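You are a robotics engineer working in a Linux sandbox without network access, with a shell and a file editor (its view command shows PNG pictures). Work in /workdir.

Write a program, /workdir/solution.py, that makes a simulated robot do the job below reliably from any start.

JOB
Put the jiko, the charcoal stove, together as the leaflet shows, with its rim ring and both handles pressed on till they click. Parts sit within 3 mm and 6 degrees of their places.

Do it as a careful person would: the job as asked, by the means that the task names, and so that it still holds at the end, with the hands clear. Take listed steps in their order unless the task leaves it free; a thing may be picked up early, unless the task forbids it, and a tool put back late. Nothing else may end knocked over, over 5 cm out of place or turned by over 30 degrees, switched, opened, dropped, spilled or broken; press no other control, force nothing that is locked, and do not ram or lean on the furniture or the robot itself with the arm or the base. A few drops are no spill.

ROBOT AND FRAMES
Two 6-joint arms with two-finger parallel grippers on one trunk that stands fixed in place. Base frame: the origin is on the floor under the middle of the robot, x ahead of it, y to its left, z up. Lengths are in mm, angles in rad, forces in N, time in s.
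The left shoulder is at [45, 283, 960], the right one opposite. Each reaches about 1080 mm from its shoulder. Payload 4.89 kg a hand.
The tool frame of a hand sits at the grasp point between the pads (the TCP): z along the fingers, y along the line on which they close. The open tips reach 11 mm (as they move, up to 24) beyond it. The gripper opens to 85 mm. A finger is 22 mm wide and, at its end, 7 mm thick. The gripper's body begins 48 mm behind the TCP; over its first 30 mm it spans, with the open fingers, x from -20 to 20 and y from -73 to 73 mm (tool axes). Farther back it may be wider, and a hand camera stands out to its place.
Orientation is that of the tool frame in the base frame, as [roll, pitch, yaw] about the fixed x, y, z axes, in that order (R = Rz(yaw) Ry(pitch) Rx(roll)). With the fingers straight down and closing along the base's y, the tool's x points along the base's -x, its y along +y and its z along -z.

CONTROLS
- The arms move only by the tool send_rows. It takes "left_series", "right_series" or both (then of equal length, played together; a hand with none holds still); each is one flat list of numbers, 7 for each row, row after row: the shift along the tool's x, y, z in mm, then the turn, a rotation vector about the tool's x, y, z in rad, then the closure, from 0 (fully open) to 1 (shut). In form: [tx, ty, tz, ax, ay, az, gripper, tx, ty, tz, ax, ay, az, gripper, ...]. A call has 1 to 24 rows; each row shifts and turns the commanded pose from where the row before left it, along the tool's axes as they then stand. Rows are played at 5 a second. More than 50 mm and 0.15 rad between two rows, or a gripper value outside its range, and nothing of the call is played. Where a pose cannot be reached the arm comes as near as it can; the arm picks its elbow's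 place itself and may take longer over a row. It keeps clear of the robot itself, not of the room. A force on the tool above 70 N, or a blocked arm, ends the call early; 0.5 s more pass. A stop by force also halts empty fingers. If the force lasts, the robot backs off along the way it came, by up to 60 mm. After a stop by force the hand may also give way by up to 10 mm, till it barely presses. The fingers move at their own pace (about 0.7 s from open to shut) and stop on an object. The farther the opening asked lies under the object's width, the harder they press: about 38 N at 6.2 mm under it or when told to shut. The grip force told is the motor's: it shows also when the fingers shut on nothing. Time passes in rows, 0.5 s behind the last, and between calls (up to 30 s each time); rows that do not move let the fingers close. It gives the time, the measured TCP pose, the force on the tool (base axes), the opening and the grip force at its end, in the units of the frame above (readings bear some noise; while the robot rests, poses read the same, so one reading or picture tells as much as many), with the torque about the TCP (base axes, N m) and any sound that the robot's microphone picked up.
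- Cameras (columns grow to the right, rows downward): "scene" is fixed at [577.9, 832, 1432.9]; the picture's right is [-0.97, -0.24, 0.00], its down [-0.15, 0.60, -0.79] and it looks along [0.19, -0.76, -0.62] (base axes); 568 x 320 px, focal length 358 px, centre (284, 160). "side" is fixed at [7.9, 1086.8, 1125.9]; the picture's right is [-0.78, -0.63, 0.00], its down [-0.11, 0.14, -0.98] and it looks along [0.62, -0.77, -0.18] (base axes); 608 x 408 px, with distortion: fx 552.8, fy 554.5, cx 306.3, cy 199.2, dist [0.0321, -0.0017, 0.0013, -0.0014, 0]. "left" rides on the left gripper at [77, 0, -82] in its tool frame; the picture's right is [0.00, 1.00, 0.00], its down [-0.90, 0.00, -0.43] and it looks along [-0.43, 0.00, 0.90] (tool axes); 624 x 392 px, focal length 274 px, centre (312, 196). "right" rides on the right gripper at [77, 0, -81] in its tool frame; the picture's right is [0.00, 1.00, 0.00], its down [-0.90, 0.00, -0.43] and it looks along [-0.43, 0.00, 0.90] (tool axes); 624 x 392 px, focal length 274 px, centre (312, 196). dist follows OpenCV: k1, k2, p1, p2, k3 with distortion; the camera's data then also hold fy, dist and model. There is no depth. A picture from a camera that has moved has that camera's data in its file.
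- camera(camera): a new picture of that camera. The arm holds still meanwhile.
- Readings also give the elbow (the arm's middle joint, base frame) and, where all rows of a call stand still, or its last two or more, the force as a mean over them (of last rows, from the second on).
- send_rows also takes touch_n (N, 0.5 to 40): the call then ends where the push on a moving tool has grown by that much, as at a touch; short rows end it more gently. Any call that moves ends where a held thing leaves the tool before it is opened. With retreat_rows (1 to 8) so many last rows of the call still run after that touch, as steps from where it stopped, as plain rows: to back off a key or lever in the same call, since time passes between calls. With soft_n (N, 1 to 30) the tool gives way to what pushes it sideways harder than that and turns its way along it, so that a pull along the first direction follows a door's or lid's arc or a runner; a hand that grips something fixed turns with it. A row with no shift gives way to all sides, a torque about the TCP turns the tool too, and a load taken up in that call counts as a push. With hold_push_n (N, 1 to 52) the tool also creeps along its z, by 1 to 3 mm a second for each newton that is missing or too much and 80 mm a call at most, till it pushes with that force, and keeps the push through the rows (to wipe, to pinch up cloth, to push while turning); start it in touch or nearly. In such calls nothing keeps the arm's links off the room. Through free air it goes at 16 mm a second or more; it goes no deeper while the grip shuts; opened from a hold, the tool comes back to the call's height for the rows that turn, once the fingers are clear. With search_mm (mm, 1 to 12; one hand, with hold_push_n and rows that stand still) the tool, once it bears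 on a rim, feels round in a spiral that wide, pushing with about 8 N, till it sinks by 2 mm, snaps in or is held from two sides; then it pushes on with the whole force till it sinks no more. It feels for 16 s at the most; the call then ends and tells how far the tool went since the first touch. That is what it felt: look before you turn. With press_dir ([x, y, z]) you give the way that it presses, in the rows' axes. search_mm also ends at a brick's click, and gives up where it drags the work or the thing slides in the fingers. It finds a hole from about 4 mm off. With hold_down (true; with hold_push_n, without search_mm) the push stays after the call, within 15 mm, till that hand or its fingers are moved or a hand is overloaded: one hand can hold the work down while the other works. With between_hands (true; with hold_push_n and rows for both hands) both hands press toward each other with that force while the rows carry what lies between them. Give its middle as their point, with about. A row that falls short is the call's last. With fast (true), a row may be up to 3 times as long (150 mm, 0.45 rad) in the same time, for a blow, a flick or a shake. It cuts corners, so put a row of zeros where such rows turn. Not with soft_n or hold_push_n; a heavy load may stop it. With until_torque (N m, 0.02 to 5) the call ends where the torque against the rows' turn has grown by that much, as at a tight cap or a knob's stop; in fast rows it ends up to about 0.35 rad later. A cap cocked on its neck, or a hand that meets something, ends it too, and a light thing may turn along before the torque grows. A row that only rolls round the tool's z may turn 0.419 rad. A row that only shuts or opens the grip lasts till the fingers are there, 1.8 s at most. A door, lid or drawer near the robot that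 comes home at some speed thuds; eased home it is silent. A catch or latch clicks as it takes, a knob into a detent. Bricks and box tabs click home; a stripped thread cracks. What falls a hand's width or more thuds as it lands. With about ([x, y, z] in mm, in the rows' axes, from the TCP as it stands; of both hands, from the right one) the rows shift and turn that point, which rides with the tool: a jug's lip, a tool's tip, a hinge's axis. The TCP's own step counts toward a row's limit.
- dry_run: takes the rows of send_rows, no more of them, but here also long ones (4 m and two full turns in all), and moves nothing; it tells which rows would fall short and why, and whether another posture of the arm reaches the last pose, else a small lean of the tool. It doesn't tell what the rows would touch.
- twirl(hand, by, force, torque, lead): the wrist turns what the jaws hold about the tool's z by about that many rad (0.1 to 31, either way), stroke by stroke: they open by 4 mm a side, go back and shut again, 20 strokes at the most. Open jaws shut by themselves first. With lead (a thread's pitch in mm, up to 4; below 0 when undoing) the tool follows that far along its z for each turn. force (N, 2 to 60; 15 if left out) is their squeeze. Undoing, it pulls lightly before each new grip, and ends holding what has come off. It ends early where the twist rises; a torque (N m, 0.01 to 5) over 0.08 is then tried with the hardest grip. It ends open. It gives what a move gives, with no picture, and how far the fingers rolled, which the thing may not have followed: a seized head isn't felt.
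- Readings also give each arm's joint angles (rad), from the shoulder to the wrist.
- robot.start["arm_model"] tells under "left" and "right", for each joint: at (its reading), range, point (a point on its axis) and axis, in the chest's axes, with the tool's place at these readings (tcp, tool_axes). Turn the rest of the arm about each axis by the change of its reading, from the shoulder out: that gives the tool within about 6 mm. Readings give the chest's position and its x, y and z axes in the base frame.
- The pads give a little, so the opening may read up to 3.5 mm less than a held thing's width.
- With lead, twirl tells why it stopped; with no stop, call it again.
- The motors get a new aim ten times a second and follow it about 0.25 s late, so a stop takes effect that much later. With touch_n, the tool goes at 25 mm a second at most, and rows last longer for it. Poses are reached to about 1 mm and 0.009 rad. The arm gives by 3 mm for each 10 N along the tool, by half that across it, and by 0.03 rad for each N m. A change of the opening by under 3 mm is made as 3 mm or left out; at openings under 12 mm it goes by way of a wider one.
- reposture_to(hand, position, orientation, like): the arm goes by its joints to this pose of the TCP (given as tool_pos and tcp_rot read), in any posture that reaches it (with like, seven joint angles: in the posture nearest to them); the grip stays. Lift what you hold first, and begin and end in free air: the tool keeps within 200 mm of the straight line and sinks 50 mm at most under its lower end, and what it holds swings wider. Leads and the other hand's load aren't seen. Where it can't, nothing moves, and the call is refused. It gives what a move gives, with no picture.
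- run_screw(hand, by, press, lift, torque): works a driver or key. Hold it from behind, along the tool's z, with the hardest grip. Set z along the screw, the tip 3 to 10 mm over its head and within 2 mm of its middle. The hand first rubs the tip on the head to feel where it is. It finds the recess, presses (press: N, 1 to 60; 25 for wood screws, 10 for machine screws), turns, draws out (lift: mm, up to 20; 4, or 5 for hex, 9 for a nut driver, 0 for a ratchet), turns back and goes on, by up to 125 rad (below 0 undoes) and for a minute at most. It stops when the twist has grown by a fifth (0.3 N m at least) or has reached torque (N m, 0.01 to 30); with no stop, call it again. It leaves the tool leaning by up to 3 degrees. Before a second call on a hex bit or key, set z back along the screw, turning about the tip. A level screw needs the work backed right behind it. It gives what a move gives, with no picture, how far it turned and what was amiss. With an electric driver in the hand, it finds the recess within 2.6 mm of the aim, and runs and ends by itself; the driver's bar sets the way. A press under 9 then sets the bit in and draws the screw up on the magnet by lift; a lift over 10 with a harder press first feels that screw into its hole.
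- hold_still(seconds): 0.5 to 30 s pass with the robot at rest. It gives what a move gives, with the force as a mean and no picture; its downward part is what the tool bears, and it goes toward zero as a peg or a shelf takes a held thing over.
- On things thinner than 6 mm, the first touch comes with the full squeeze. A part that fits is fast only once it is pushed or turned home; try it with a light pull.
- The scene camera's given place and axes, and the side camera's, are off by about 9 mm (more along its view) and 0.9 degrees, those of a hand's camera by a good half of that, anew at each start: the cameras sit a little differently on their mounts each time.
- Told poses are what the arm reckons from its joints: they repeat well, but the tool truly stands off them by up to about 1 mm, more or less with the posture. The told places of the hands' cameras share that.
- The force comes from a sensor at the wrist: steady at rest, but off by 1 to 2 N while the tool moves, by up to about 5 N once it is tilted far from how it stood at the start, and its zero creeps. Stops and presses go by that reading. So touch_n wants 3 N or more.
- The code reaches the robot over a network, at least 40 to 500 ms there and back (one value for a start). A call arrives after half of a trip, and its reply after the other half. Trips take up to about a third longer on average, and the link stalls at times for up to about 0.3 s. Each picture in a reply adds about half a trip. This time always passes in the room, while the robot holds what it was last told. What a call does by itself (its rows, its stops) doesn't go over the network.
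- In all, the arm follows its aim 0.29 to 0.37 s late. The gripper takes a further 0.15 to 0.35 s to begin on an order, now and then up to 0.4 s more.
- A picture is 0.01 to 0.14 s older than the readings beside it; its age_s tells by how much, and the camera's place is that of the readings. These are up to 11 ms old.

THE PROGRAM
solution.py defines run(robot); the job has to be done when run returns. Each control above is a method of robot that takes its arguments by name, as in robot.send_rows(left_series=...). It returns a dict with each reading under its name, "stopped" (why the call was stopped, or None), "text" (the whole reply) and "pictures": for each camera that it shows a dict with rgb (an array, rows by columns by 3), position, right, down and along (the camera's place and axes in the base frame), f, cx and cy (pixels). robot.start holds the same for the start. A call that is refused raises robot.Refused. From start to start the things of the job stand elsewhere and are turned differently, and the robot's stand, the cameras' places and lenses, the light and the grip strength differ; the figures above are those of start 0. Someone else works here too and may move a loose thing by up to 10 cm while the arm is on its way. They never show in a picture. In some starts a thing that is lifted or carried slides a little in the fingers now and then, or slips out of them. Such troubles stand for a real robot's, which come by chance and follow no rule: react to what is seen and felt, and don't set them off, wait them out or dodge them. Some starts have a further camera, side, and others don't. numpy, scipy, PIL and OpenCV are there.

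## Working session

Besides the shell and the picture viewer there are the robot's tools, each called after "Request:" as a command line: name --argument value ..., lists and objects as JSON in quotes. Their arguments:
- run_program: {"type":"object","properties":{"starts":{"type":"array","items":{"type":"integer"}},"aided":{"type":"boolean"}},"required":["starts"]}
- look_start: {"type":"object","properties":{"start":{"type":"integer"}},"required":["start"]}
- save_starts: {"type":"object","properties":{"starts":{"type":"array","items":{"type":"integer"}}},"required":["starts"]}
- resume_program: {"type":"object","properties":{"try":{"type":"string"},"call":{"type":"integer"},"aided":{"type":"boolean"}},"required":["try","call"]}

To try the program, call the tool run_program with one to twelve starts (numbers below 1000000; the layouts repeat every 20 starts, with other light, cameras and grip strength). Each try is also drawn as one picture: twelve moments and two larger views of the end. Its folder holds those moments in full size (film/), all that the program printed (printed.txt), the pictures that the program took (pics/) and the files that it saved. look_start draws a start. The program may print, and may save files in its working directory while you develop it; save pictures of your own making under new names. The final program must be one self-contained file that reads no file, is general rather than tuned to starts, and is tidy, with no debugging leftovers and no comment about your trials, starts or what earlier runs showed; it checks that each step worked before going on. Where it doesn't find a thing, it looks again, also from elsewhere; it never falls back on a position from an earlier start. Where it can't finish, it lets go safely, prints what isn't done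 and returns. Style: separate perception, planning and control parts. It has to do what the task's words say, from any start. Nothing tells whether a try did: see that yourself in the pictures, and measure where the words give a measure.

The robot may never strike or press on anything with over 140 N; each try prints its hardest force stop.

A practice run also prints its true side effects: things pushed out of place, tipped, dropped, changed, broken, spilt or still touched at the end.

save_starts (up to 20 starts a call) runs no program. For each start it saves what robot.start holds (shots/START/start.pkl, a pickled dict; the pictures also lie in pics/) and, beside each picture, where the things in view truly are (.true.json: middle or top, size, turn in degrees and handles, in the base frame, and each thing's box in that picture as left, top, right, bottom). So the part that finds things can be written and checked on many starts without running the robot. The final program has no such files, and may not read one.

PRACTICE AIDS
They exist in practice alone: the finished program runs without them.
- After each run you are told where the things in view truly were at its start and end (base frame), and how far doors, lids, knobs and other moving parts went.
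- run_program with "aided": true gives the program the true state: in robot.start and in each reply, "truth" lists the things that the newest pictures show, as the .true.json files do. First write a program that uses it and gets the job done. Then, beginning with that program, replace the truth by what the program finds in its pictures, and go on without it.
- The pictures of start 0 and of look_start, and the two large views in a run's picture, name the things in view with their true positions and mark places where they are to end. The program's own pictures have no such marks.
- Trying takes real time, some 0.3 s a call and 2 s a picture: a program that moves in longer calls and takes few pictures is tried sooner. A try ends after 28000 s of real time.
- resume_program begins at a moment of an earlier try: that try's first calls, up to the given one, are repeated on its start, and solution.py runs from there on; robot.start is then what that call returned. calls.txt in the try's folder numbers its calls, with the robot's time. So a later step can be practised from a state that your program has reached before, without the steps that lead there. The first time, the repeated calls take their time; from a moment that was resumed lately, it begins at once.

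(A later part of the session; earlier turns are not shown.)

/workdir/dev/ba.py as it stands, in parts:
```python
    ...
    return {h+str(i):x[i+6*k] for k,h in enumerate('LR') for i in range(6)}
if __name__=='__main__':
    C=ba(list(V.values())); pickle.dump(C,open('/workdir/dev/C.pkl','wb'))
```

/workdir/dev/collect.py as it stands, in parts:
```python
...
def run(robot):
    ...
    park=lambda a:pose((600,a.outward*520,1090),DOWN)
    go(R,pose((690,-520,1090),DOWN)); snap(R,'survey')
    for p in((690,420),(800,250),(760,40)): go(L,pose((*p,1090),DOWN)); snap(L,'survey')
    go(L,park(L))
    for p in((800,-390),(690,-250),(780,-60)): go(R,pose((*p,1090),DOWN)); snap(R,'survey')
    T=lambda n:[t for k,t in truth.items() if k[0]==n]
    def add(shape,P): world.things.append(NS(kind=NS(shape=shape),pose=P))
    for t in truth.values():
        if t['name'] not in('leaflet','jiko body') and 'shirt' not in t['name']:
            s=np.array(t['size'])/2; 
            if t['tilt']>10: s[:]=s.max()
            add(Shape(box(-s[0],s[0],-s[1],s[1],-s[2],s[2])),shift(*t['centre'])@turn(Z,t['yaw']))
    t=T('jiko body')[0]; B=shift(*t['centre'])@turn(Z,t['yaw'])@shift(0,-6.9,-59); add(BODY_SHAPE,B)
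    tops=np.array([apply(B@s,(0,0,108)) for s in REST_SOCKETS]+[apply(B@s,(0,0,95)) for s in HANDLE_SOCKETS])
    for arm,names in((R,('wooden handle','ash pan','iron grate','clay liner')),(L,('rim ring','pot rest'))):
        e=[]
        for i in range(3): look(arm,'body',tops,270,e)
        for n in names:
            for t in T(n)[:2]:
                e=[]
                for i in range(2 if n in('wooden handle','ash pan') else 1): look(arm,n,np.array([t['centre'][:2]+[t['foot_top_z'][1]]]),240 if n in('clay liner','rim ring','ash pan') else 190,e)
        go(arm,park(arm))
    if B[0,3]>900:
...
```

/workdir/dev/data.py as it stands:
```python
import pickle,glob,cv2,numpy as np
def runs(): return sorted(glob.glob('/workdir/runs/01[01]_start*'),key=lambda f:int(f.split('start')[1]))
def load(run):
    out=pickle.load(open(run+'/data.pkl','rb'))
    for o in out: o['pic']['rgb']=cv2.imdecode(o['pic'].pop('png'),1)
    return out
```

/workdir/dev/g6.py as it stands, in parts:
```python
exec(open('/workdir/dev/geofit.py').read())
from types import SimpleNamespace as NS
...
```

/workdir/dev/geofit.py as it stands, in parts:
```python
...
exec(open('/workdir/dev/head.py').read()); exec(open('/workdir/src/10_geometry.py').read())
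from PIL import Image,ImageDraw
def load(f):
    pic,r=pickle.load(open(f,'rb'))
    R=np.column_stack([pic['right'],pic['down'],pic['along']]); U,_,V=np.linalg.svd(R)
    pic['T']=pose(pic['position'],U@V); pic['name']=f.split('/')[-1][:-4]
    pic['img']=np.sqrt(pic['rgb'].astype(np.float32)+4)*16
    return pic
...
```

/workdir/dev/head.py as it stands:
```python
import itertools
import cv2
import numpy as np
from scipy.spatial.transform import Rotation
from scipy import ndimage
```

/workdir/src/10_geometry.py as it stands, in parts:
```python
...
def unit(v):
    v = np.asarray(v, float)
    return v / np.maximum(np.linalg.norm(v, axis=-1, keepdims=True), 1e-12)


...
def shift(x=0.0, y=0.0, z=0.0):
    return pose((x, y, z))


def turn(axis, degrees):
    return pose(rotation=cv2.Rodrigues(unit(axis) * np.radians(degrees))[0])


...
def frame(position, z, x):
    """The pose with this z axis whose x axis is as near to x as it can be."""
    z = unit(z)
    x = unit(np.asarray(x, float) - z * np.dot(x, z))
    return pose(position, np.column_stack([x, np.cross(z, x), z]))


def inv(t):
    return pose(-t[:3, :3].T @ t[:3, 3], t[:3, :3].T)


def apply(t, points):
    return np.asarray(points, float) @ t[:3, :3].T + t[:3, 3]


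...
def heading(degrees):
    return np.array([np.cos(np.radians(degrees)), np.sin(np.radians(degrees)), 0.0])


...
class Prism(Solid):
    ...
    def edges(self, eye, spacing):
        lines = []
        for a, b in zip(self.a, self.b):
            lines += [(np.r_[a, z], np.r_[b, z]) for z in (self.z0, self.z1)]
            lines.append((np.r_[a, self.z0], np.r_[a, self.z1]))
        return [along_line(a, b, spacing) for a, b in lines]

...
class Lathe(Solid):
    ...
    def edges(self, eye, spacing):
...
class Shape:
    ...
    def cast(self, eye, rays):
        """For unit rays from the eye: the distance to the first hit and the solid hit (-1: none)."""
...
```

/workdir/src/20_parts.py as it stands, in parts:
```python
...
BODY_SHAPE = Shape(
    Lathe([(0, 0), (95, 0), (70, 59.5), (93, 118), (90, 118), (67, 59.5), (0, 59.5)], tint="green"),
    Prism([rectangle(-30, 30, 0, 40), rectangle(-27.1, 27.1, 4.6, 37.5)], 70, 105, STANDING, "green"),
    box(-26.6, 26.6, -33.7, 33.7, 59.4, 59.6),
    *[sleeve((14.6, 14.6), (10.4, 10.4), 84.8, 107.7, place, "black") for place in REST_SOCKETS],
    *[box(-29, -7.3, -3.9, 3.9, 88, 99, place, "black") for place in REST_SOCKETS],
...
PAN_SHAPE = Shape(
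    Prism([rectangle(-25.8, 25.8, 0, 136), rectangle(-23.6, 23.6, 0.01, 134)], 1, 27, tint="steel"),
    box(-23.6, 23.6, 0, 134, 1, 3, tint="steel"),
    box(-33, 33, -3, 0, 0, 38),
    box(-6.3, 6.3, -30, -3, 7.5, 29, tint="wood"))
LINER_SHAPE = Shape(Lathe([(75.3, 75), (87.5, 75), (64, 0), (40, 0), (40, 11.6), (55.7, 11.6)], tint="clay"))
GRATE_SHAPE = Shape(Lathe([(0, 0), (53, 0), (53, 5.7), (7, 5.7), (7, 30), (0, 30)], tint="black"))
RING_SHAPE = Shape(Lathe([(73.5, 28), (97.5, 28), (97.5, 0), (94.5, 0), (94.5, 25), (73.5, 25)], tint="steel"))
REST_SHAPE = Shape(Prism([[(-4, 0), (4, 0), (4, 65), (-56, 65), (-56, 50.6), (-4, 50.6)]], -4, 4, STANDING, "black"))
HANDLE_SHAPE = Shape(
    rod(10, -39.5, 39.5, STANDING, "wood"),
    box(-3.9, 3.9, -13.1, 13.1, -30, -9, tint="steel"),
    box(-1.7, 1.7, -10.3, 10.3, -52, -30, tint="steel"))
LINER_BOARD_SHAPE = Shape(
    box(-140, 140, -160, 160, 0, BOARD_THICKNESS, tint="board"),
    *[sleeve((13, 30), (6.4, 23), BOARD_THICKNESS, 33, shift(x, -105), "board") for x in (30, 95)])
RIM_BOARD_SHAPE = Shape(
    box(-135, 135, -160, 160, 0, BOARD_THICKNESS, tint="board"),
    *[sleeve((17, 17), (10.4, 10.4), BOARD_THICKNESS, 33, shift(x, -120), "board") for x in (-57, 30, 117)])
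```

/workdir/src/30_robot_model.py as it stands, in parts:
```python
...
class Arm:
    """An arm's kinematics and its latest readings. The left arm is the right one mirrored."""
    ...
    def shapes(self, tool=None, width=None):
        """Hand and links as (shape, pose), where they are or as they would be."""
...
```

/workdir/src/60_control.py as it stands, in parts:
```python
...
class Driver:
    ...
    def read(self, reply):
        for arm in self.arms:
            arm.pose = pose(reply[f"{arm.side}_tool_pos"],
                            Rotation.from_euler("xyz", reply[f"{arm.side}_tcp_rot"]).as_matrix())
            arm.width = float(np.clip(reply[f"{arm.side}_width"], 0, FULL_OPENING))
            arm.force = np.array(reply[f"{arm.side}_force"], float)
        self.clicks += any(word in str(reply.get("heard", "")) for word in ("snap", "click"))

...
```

View /workdir/m.png

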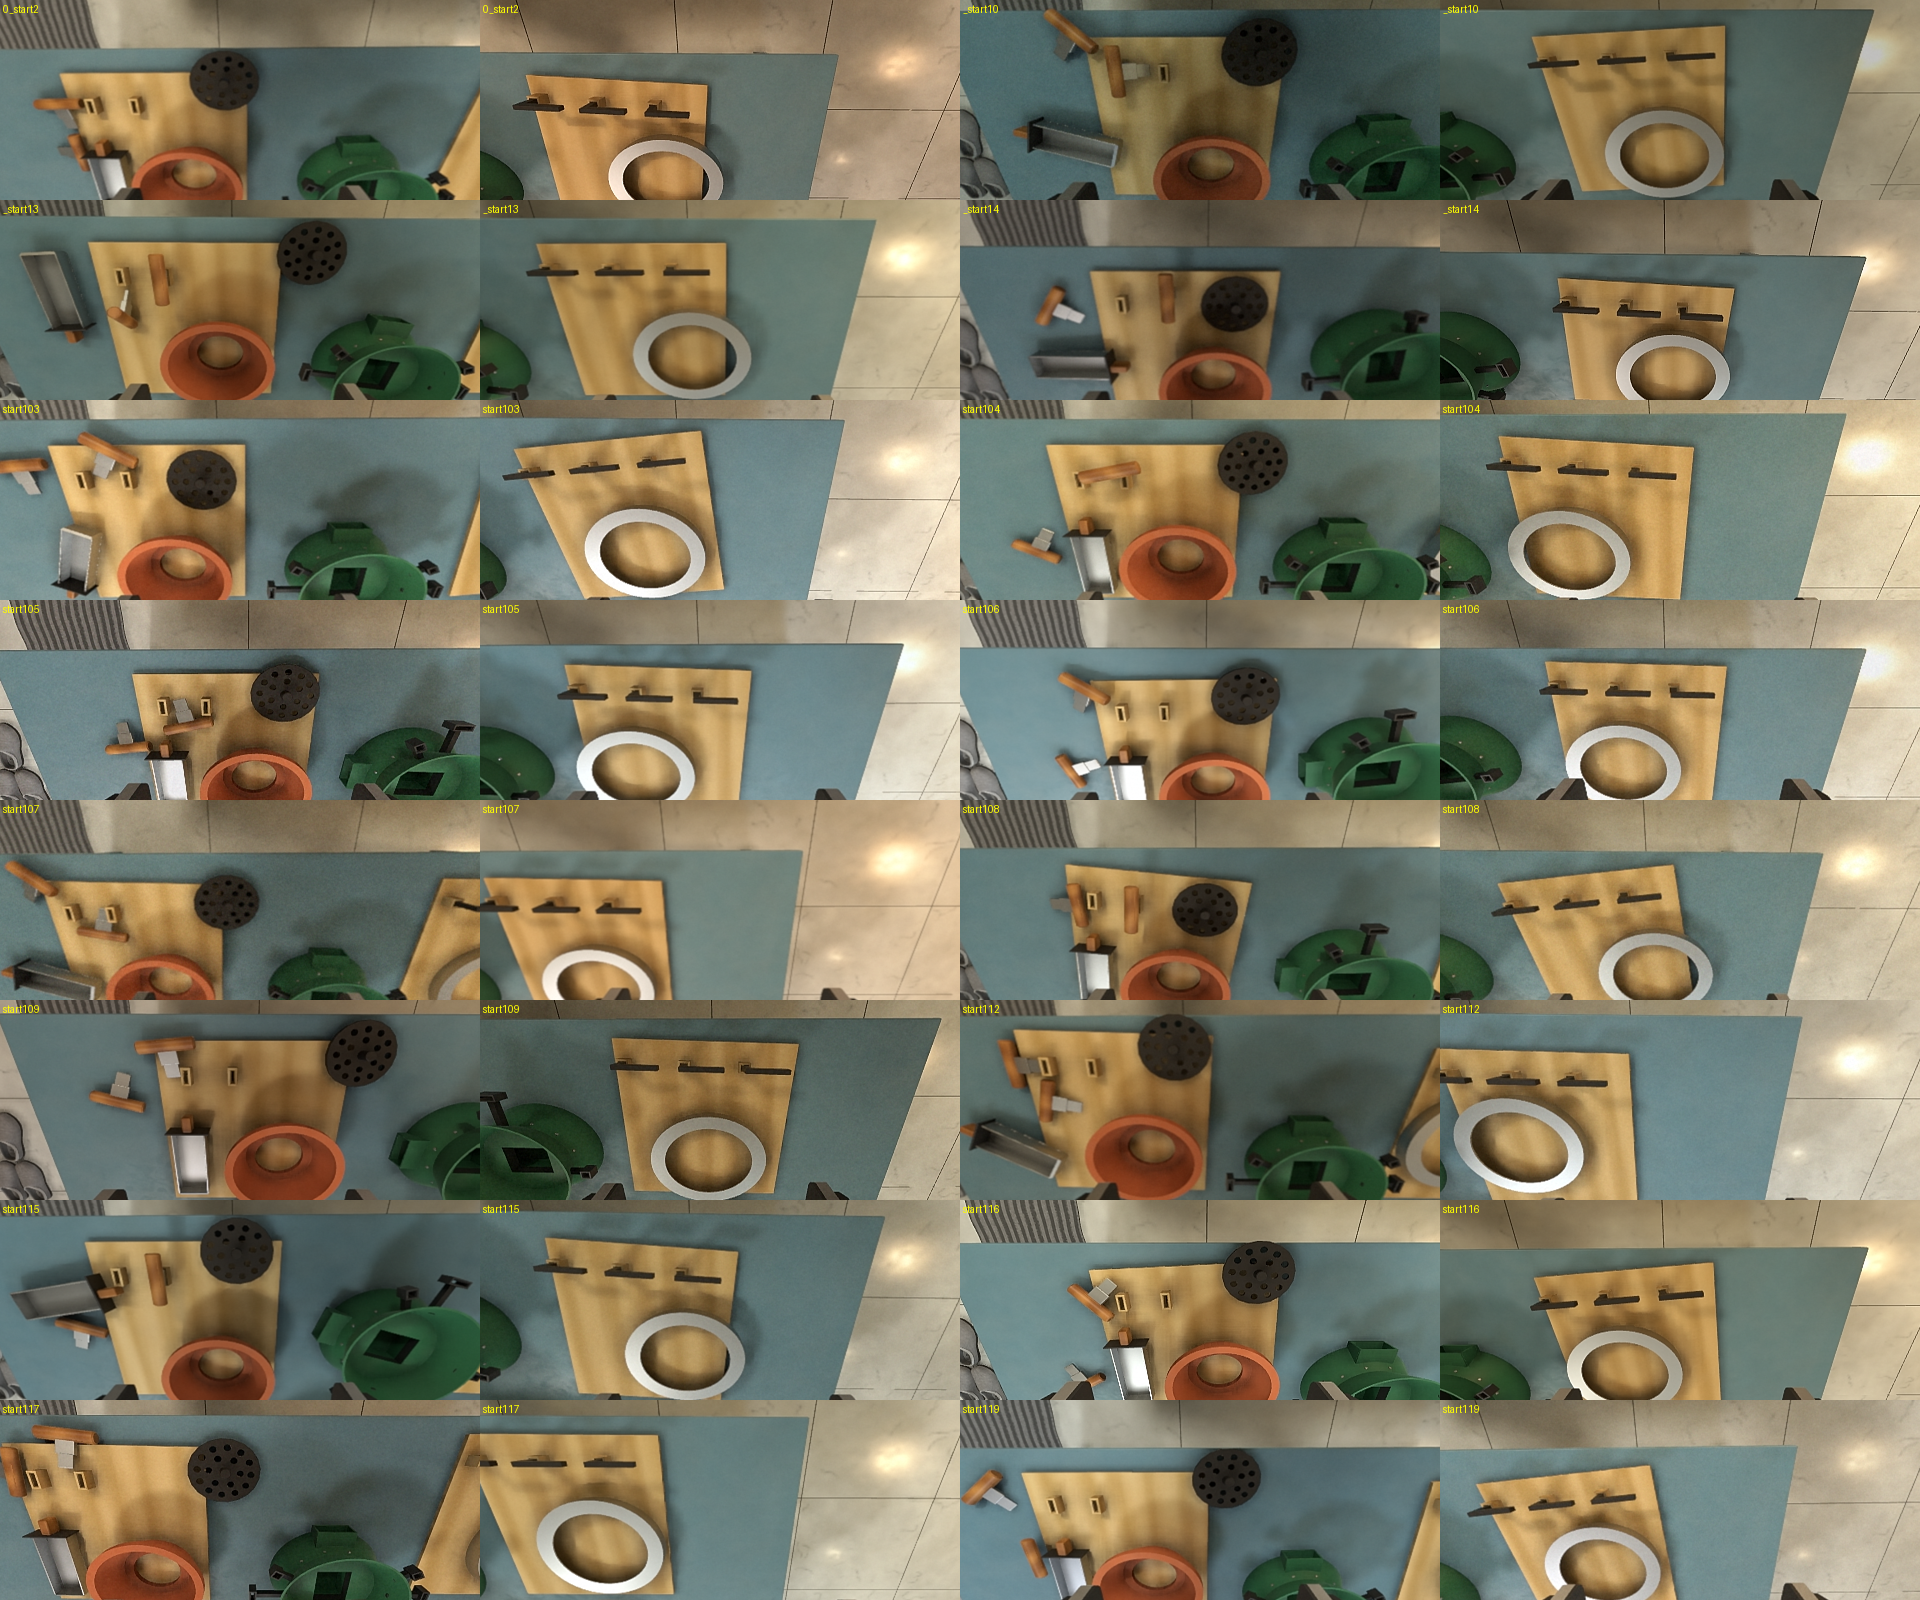

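```bash
cd /workdir && cat > dev/label.py <<'E'
# colour samples by tint, from true poses
import sys
for f in '00_header 10_geometry 20_parts 30_robot_model'.split(): exec(open(f'/workdir/src/{f}.py').read())
exec(open('/workdir/dev/data.py').read()); exec(open('/workdir/dev/geofit.py').read().split('V={}')[0].split('from PIL import Image,ImageDraw')[1].replace('def load(','def load0('))
SH={'jiko body':BODY_SHAPE,'ash pan':PAN_SHAPE,'clay liner':LINER_SHAPE,'iron grate':GRATE_SHAPE,'rim ring':RING_SHAPE,'pot rest':REST_SHAPE,'wooden handle':HANDLE_SHAPE,'liner board':LINER_BOARD_SHAPE,'rim board':RIM_BOARD_SHAPE}
def guesses(t):
    n=t['name']; c=shift(*t['centre'])@turn(Z,t['yaw']); sh=SH[n]
    mid={'jiko body':(0,6.9,59),'ash pan':(0,51.5,19),'wooden handle':(0,0,-21)}.get(n,sh.middle)
    if t['tilt']<2: return [c@shift(*-np.array(mid))]
    return [c@turn(heading(a),t['tilt'])@shift(*-np.array(mid)) for a in range(0,360,90 if n!='iron grate' else 45)]
if __name__=='__main__':
  out=[]
  for r in runs():
    d=load(r); print(r,{(o['pic']['f'],o['pic']['cx'],'dist' in o['pic']) for o in d})
    arms=[Arm('left'),Arm('right')]
    for k,o in enumerate(d):
        if o['name']=='hand': continue
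        T=frame(o['pic']['position'],o['pic']['along'],o['pic']['right'])
        v,u=np.mgrid[1:392:3,1:624:3]; rays=unit(np.stack([(u+.5-312)/273.8,(v+.5-196)/273.8,np.ones(u.shape)],-1).reshape(-1,3))@T[:3,:3].T; eye=T[:3,3]
        first=(740-eye[2])/np.minimum(rays[:,2],-1e-6); P=eye+rays*first[:,None]
        lb=[t for oo in d for t in oo['truth'] if t['name']=='liner board'][0]['centre']
        lab=np.where((P[:,0]>lb[0]-170)&(P[:,0]<lb[0]+140)&(P[:,1]>lb[1]-250)&(P[:,1]<lb[1]+820),'table','?').astype('U6')
        first[lab=='?']=1e5
        items=[]
        known={(t['name'],tuple(t['centre'])):t for oo in d for t in oo['truth'] if t['name'] in SH and t['name']!='jiko body'}
        for t in list(known.values())+[t for t in o['truth'] if t['name']=='jiko body']:
            g=guesses(t)
            if len(g)==1: items.append((SH[t['name']],g[0],True))
            elif t['name']=='wooden handle' and t['tilt']==81:
                items.append((HANDLE_SHAPE,g[1],True))
            else: items+=[(SH[t['name']],x,False) for x in g]
        for a,(p,w,m) in zip(arms,o['arms']):
            a.pose=p; a.width=w; items+=[(s,q,False) for s,q in a.shapes()]
        for s,q,ok in items:
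            t,w=s.cast(apply(inv(q),eye),rays@q[:3,:3]); n=t<first; first[n]=t[n]
            names=np.array([(x.tint or '?') if ok else '?' for x in s.solids]); 
            if s is HANDLE_SHAPE: names[names=='steel']='tang'
            if s is PAN_SHAPE: names[names=='steel']='tray'
            lab[n]=names[w[n]]
        lab=lab.reshape(u.shape); rgb=cv2.blur(o['pic']['rgb'],(3,3))[1::3,1::3]
        for c in np.unique(lab):
            if c=='?': continue
            m=ndimage.binary_erosion(lab==c,iterations=2 if c in('table','board','green','clay') else 1)
            px=rgb[m]
            if len(px): out.append((r,o['side'],k,o['name'],str(c),px[np.random.permutation(len(px))[:400]]))
  pickle.dump(out,open('/workdir/dev/colours.pkl','wb'))
E
time python3 dev/label.py && python3 - <<'E'
import pickle,numpy as np
out=pickle.load(open('/workdir/dev/colours.pkl','rb'))
rs=sorted({o[0] for o in out})
for r in rs[:3]:
  for side in('left','right'):
    print(r[-8:],side,[tuple(np.median(o[5],0).astype(int).tolist()) for o in out if o[0]==r and o[1]==side and o[4]=='table'])
E
```

```text
/workdir/runs/010_start2 {(273.8, 312.0, False)}
/workdir/runs/010_start10 {(273.8, 312.0, False)}
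/workdir/runs/010_start13 {(273.8, 312.0, False)}
/workdir/runs/010_start14 {(273.8, 312.0, False)}
/workdir/runs/011_start103 {(273.8, 312.0, False)}
/workdir/runs/011_start104 {(273.8, 312.0, False)}
/workdir/runs/011_start105 {(273.8, 312.0, False)}
/workdir/runs/011_start106 {(273.8, 312.0, False)}
/workdir/runs/011_start107 {(273.8, 312.0, False)}
/workdir/runs/011_start108 {(273.8, 312.0, False)}
/workdir/runs/011_start109 {(273.8, 312.0, False)}
/workdir/runs/011_start112 {(273.8, 312.0, False)}
/workdir/runs/011_start115 {(273.8, 312.0, False)}
/workdir/runs/011_start116 {(273.8, 312.0, False)}
/workdir/runs/011_start117 {(273.8, 312.0, False)}
/workdir/runs/011_start119 {(273.8, 312.0, False)}
_start10 left [(75, 93, 86), (74, 89, 82), (77, 94, 88), (68, 84, 78), (72, 87, 79), (75, 91, 84), (82, 101, 97), (80, 96, 87), (78, 94, 88)]
_start10 right [(66, 85, 84), (64, 83, 80), (62, 82, 80), (52, 71, 68), (54, 74, 73), (76, 101, 100), (68, 89, 86), (64, 83, 83), (62, 80, 81), (55, 74, 75), (66, 83, 83), (57, 75, 76), (68, 91, 92), (54, 72, 72), (63, 83, 84)]
_start13 left [(78, 96, 90), (81, 97, 91), (77, 94, 87), (91, 110, 103), (76, 91, 85), (84, 98, 92), (94, 106, 100), (106, 123, 113), (99, 115, 108)]
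_start13 right [(66, 77, 70), (78, 91, 82), (78, 93, 88), (66, 79, 74), (68, 82, 76), (58, 68, 64), (61, 75, 69), (83, 104, 100), (74, 85, 77), (75, 88, 80), (82, 103, 100), (79, 97, 93), (65, 78, 75), (70, 81, 74), (75, 90, 85)]
_start14 left [(76, 91, 88), (70, 84, 80), (76, 91, 88), (75, 88, 85), (71, 82, 79), (76, 90, 87), (88, 104, 102), (81, 96, 94), (89, 102, 98)]
_start14 right [(73, 88, 86), (68, 83, 82), (69, 82, 81), (69, 83, 83), (66, 82, 81), (65, 81, 81), (74, 91, 90), (71, 85, 80), (58, 68, 59), (77, 92, 89), (67, 81, 79), (95, 116, 119), (70, 84, 84), (63, 76, 75), (69, 85, 85)]
real	0m18.686s
user	0m18.538s
sys	0m0.190s
```

```bash
cd /workdir && cat > dev/colfit.py <<'E'
import pickle,numpy as np,cv2
from PIL import Image,ImageDraw
out=pickle.load(open('/workdir/dev/colours.pkl','rb'))
ref={}
for o in out:
    if o[3]=='survey' and o[4]=='table': ref.setdefault(o[:2],[]).append(o[5])
ref={k:np.median(np.concatenate(v),0) for k,v in ref.items()}
print(np.round(np.array(list(ref.values()))).astype(int).tolist())
def feat(px,w):
    l=np.log(px+6.)-np.log(w+6.)
    return np.stack([l[:,0]-l[:,1],l[:,2]-l[:,1],l.mean(1)],1)
F={}
for o in out: F.setdefault(o[4],[]).append(feat(o[5].astype(float),ref[o[:2]]))
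F={k:np.concatenate(v) for k,v in F.items()}
col=dict(table=(0,200,255),board=(255,255,0),wood=(255,140,0),clay=(255,0,0),green=(0,255,0),steel=(255,255,255),tang=(255,0,255),tray=(160,160,255),black=(110,110,110))
im=np.zeros((900,1800,3),np.uint8)
for k,f in F.items():
    print(k,len(f),np.round(np.percentile(f,[5,25,50,75,95],axis=0).T,2).tolist())
    f=f[np.random.permutation(len(f))[:5000]]
    x=np.clip(((f[:,0]+.8)*420).astype(int),0,899); im[np.clip(((.3-f[:,1])*700).astype(int),0,899),x]=col[k]; im[np.clip(((1.3-f[:,2])*280).astype(int),0,899),x+900]=col[k]
Image.fromarray(cv2.dilate(im,np.ones((2,2)))).save('/workdir/m.png')
pickle.dump(F,open('/workdir/dev/F.pkl','wb'))
E
python3 dev/colfit.py
```

```text
[[85, 102, 99], [81, 91, 83], [63, 82, 80], [76, 92, 85], [72, 86, 79], [78, 95, 88], [70, 84, 83], [74, 89, 85], [91, 108, 105], [87, 105, 105], [97, 112, 102], [86, 103, 96], [101, 118, 116], [92, 114, 116], [97, 117, 116], [92, 112, 111], [82, 96, 90], [91, 106, 100], [88, 106, 101], [90, 110, 105], [87, 101, 99], [75, 89, 83], [77, 88, 80], [88, 108, 108], [72, 91, 92], [78, 96, 94], [94, 115, 113], [89, 105, 96], [77, 90, 88], [79, 97, 95], [79, 100, 103], [93, 114, 114]]
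black 87199 [[0.03, 0.23, 0.3, 0.34, 0.42], [-0.43, -0.24, -0.17, -0.13, -0.03], [-1.68, -1.13, -0.93, -0.68, 0.02]]
board 152026 [[0.35, 0.38, 0.4, 0.43, 0.48], [-0.56, -0.5, -0.46, -0.42, -0.37], [-0.41, -0.02, 0.19, 0.33, 0.48]]
clay 94845 [[0.73, 0.79, 0.85, 0.9, 0.96], [-0.66, -0.56, -0.49, -0.43, -0.37], [-0.88, -0.54, -0.37, -0.14, 0.13]]
green 93577 [[-0.5, -0.42, -0.35, -0.28, -0.12], [-0.52, -0.47, -0.43, -0.38, -0.28], [-1.07, -0.79, -0.64, -0.49, -0.25]]
table 152954 [[-0.05, -0.02, -0.0, 0.02, 0.07], [-0.06, -0.01, 0.01, 0.03, 0.05], [-0.33, -0.09, 0.03, 0.15, 0.28]]
tray 30524 [[0.14, 0.18, 0.2, 0.22, 0.36], [-0.33, -0.09, -0.06, -0.02, 0.01], [-0.57, -0.25, -0.0, 0.26, 0.71]]
wood 28449 [[-0.04, 0.2, 0.51, 0.6, 0.65], [-0.72, -0.59, -0.45, -0.06, 0.04], [-0.82, -0.28, -0.06, 0.14, 0.5]]
steel 65106 [[0.18, 0.22, 0.26, 0.3, 0.41], [-0.44, -0.21, -0.13, -0.08, -0.01], [-0.38, 0.14, 0.34, 0.46, 0.66]]
tang 11425 [[0.18, 0.22, 0.25, 0.39, 0.61], [-0.61, -0.38, -0.13, -0.09, -0.03], [-0.52, -0.11, 0.12, 0.32, 0.62]]
```

View /workdir/m.png

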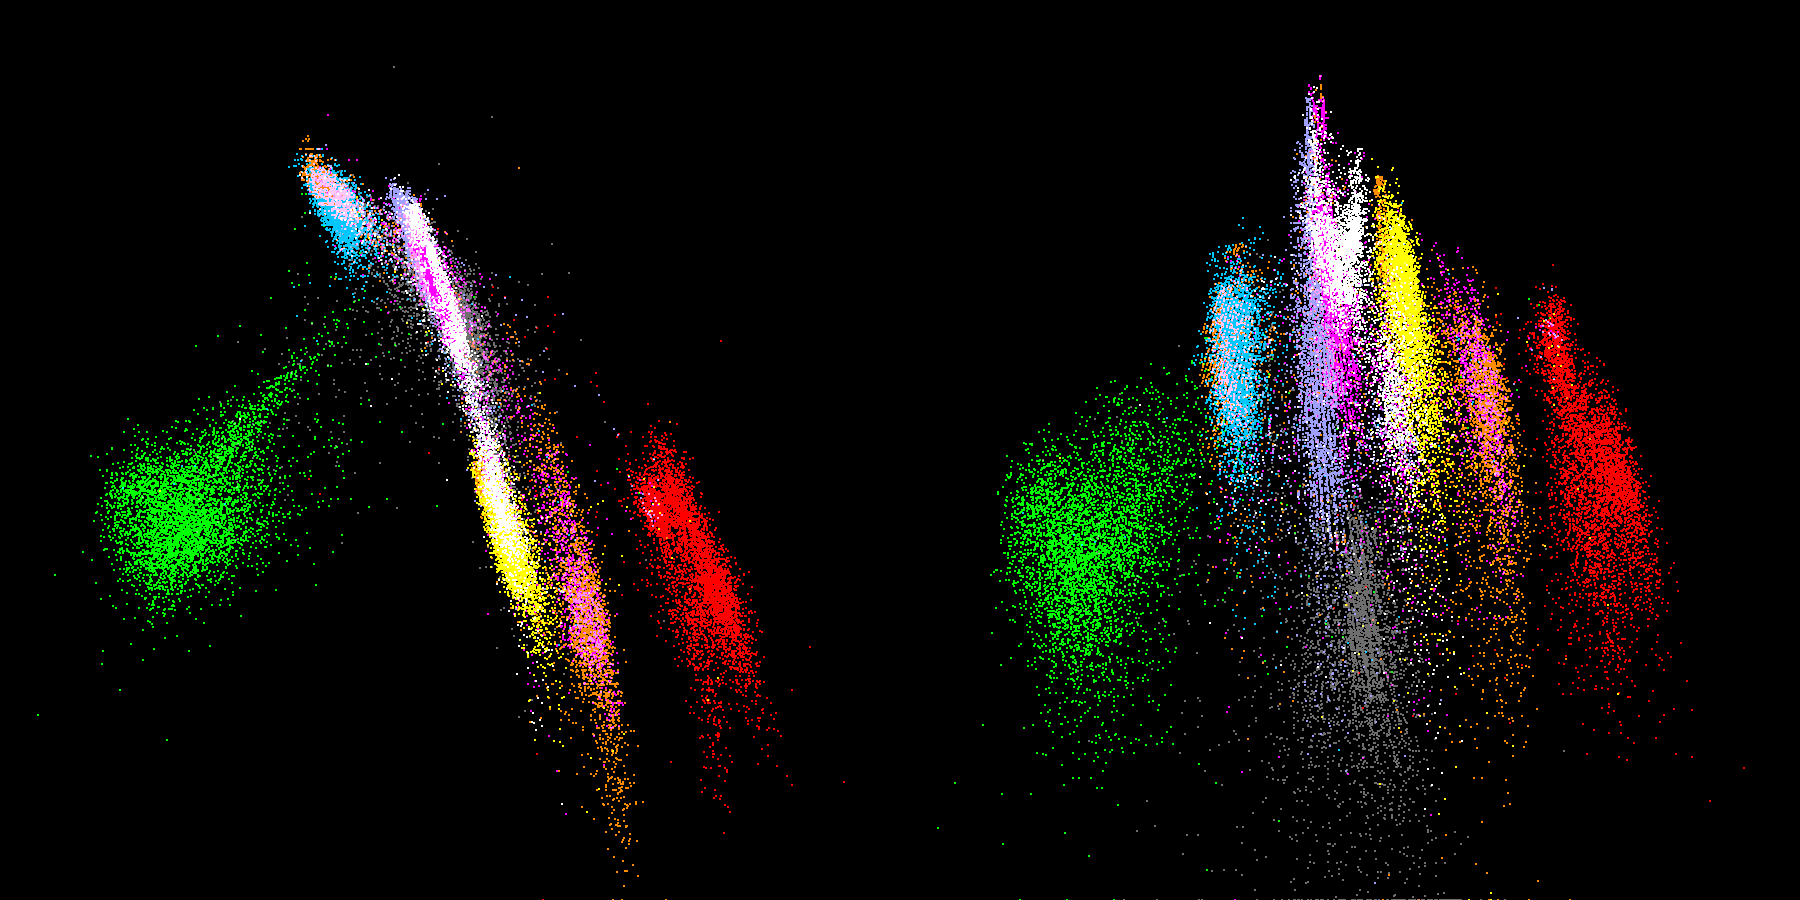

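```bash
cd /workdir && python3 - <<'E'
import pickle,numpy as np
F=pickle.load(open('dev/F.pkl','rb'))
F['wood']=F['wood'][(F['wood'][:,0]+.5*F['wood'][:,1]>.25)]
for k in('tang','steel','tray'): F[k]=F[k][(F[k][:,1]>-.28)&(F[k][:,0]>.1)]
for k,f in F.items():
    g=np.stack([f[:,0]+.5*f[:,1],f[:,1],f[:,2]],1)
    m=np.median(g,0); s=(np.percentile(g,90,axis=0)-np.percentile(g,10,axis=0))/2.56
    print(k,np.round(m,3),np.round(s,3))
E
python3 - <<'E'
exec(open('/workdir/dev/data.py').read())
from PIL import Image
for f in '00_header 10_geometry 20_parts 30_robot_model'.split(): exec(open(f'/workdir/src/{f}.py').read())
ims=[]
for r in runs():
    if r[-3:] in('116','119'):
        for o in load(r):
            if o['name']=='hand':
                T=frame(o['pic']['position'],o['pic']['along'],o['pic']['right']); a=Arm('left'); a.pose,a.width,_=o['arms'][0]
                S=2; im=cv2.resize((255*(o['pic']['rgb']/255)**.6).astype(np.uint8),None,fx=S,fy=S,interpolation=cv2.INTER_CUBIC)
                for sh,W in a.shapes():
                    eye=apply(inv(W),T[:3,3]); p,t=sh.edges(eye,2); d=np.linalg.norm(p-eye,axis=1); p=p[sh.cast(eye,unit(p-eye))[0]>d-.5]
                    q=apply(inv(T)@W,p); q=q[q[:,2]>10]; uv=((q[:,:2]/q[:,2:]*273.8+[312,196])*S).astype(int)
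                    for u,v in uv:
                        if 0<=u<624*S and 0<=v<392*S: im[v,u]=(255,0,255)
                ims.append(im[:600,200:1100])
Image.fromarray(np.vstack([np.hstack([ims[i],ims[i+3]]) for i in range(3)])).save('/workdir/m.png')
E
```

```text
black [ 0.201 -0.172 -0.927] [0.067 0.121 0.448]
board [ 0.173 -0.459  0.186] [0.022 0.056 0.265]
clay [ 0.601 -0.493 -0.365] [0.048 0.088 0.314]
green [-0.574 -0.427 -0.637] [0.129 0.068 0.237]
table [0.002 0.01  0.027] [0.025 0.028 0.177]
tray [ 0.17  -0.054  0.023] [0.015 0.045 0.394]
wood [ 0.307 -0.575 -0.175] [0.03  0.11  0.287]
steel [ 0.189 -0.115  0.393] [0.014 0.066 0.161]
tang [ 0.18  -0.103  0.213] [0.018 0.048 0.263]
```

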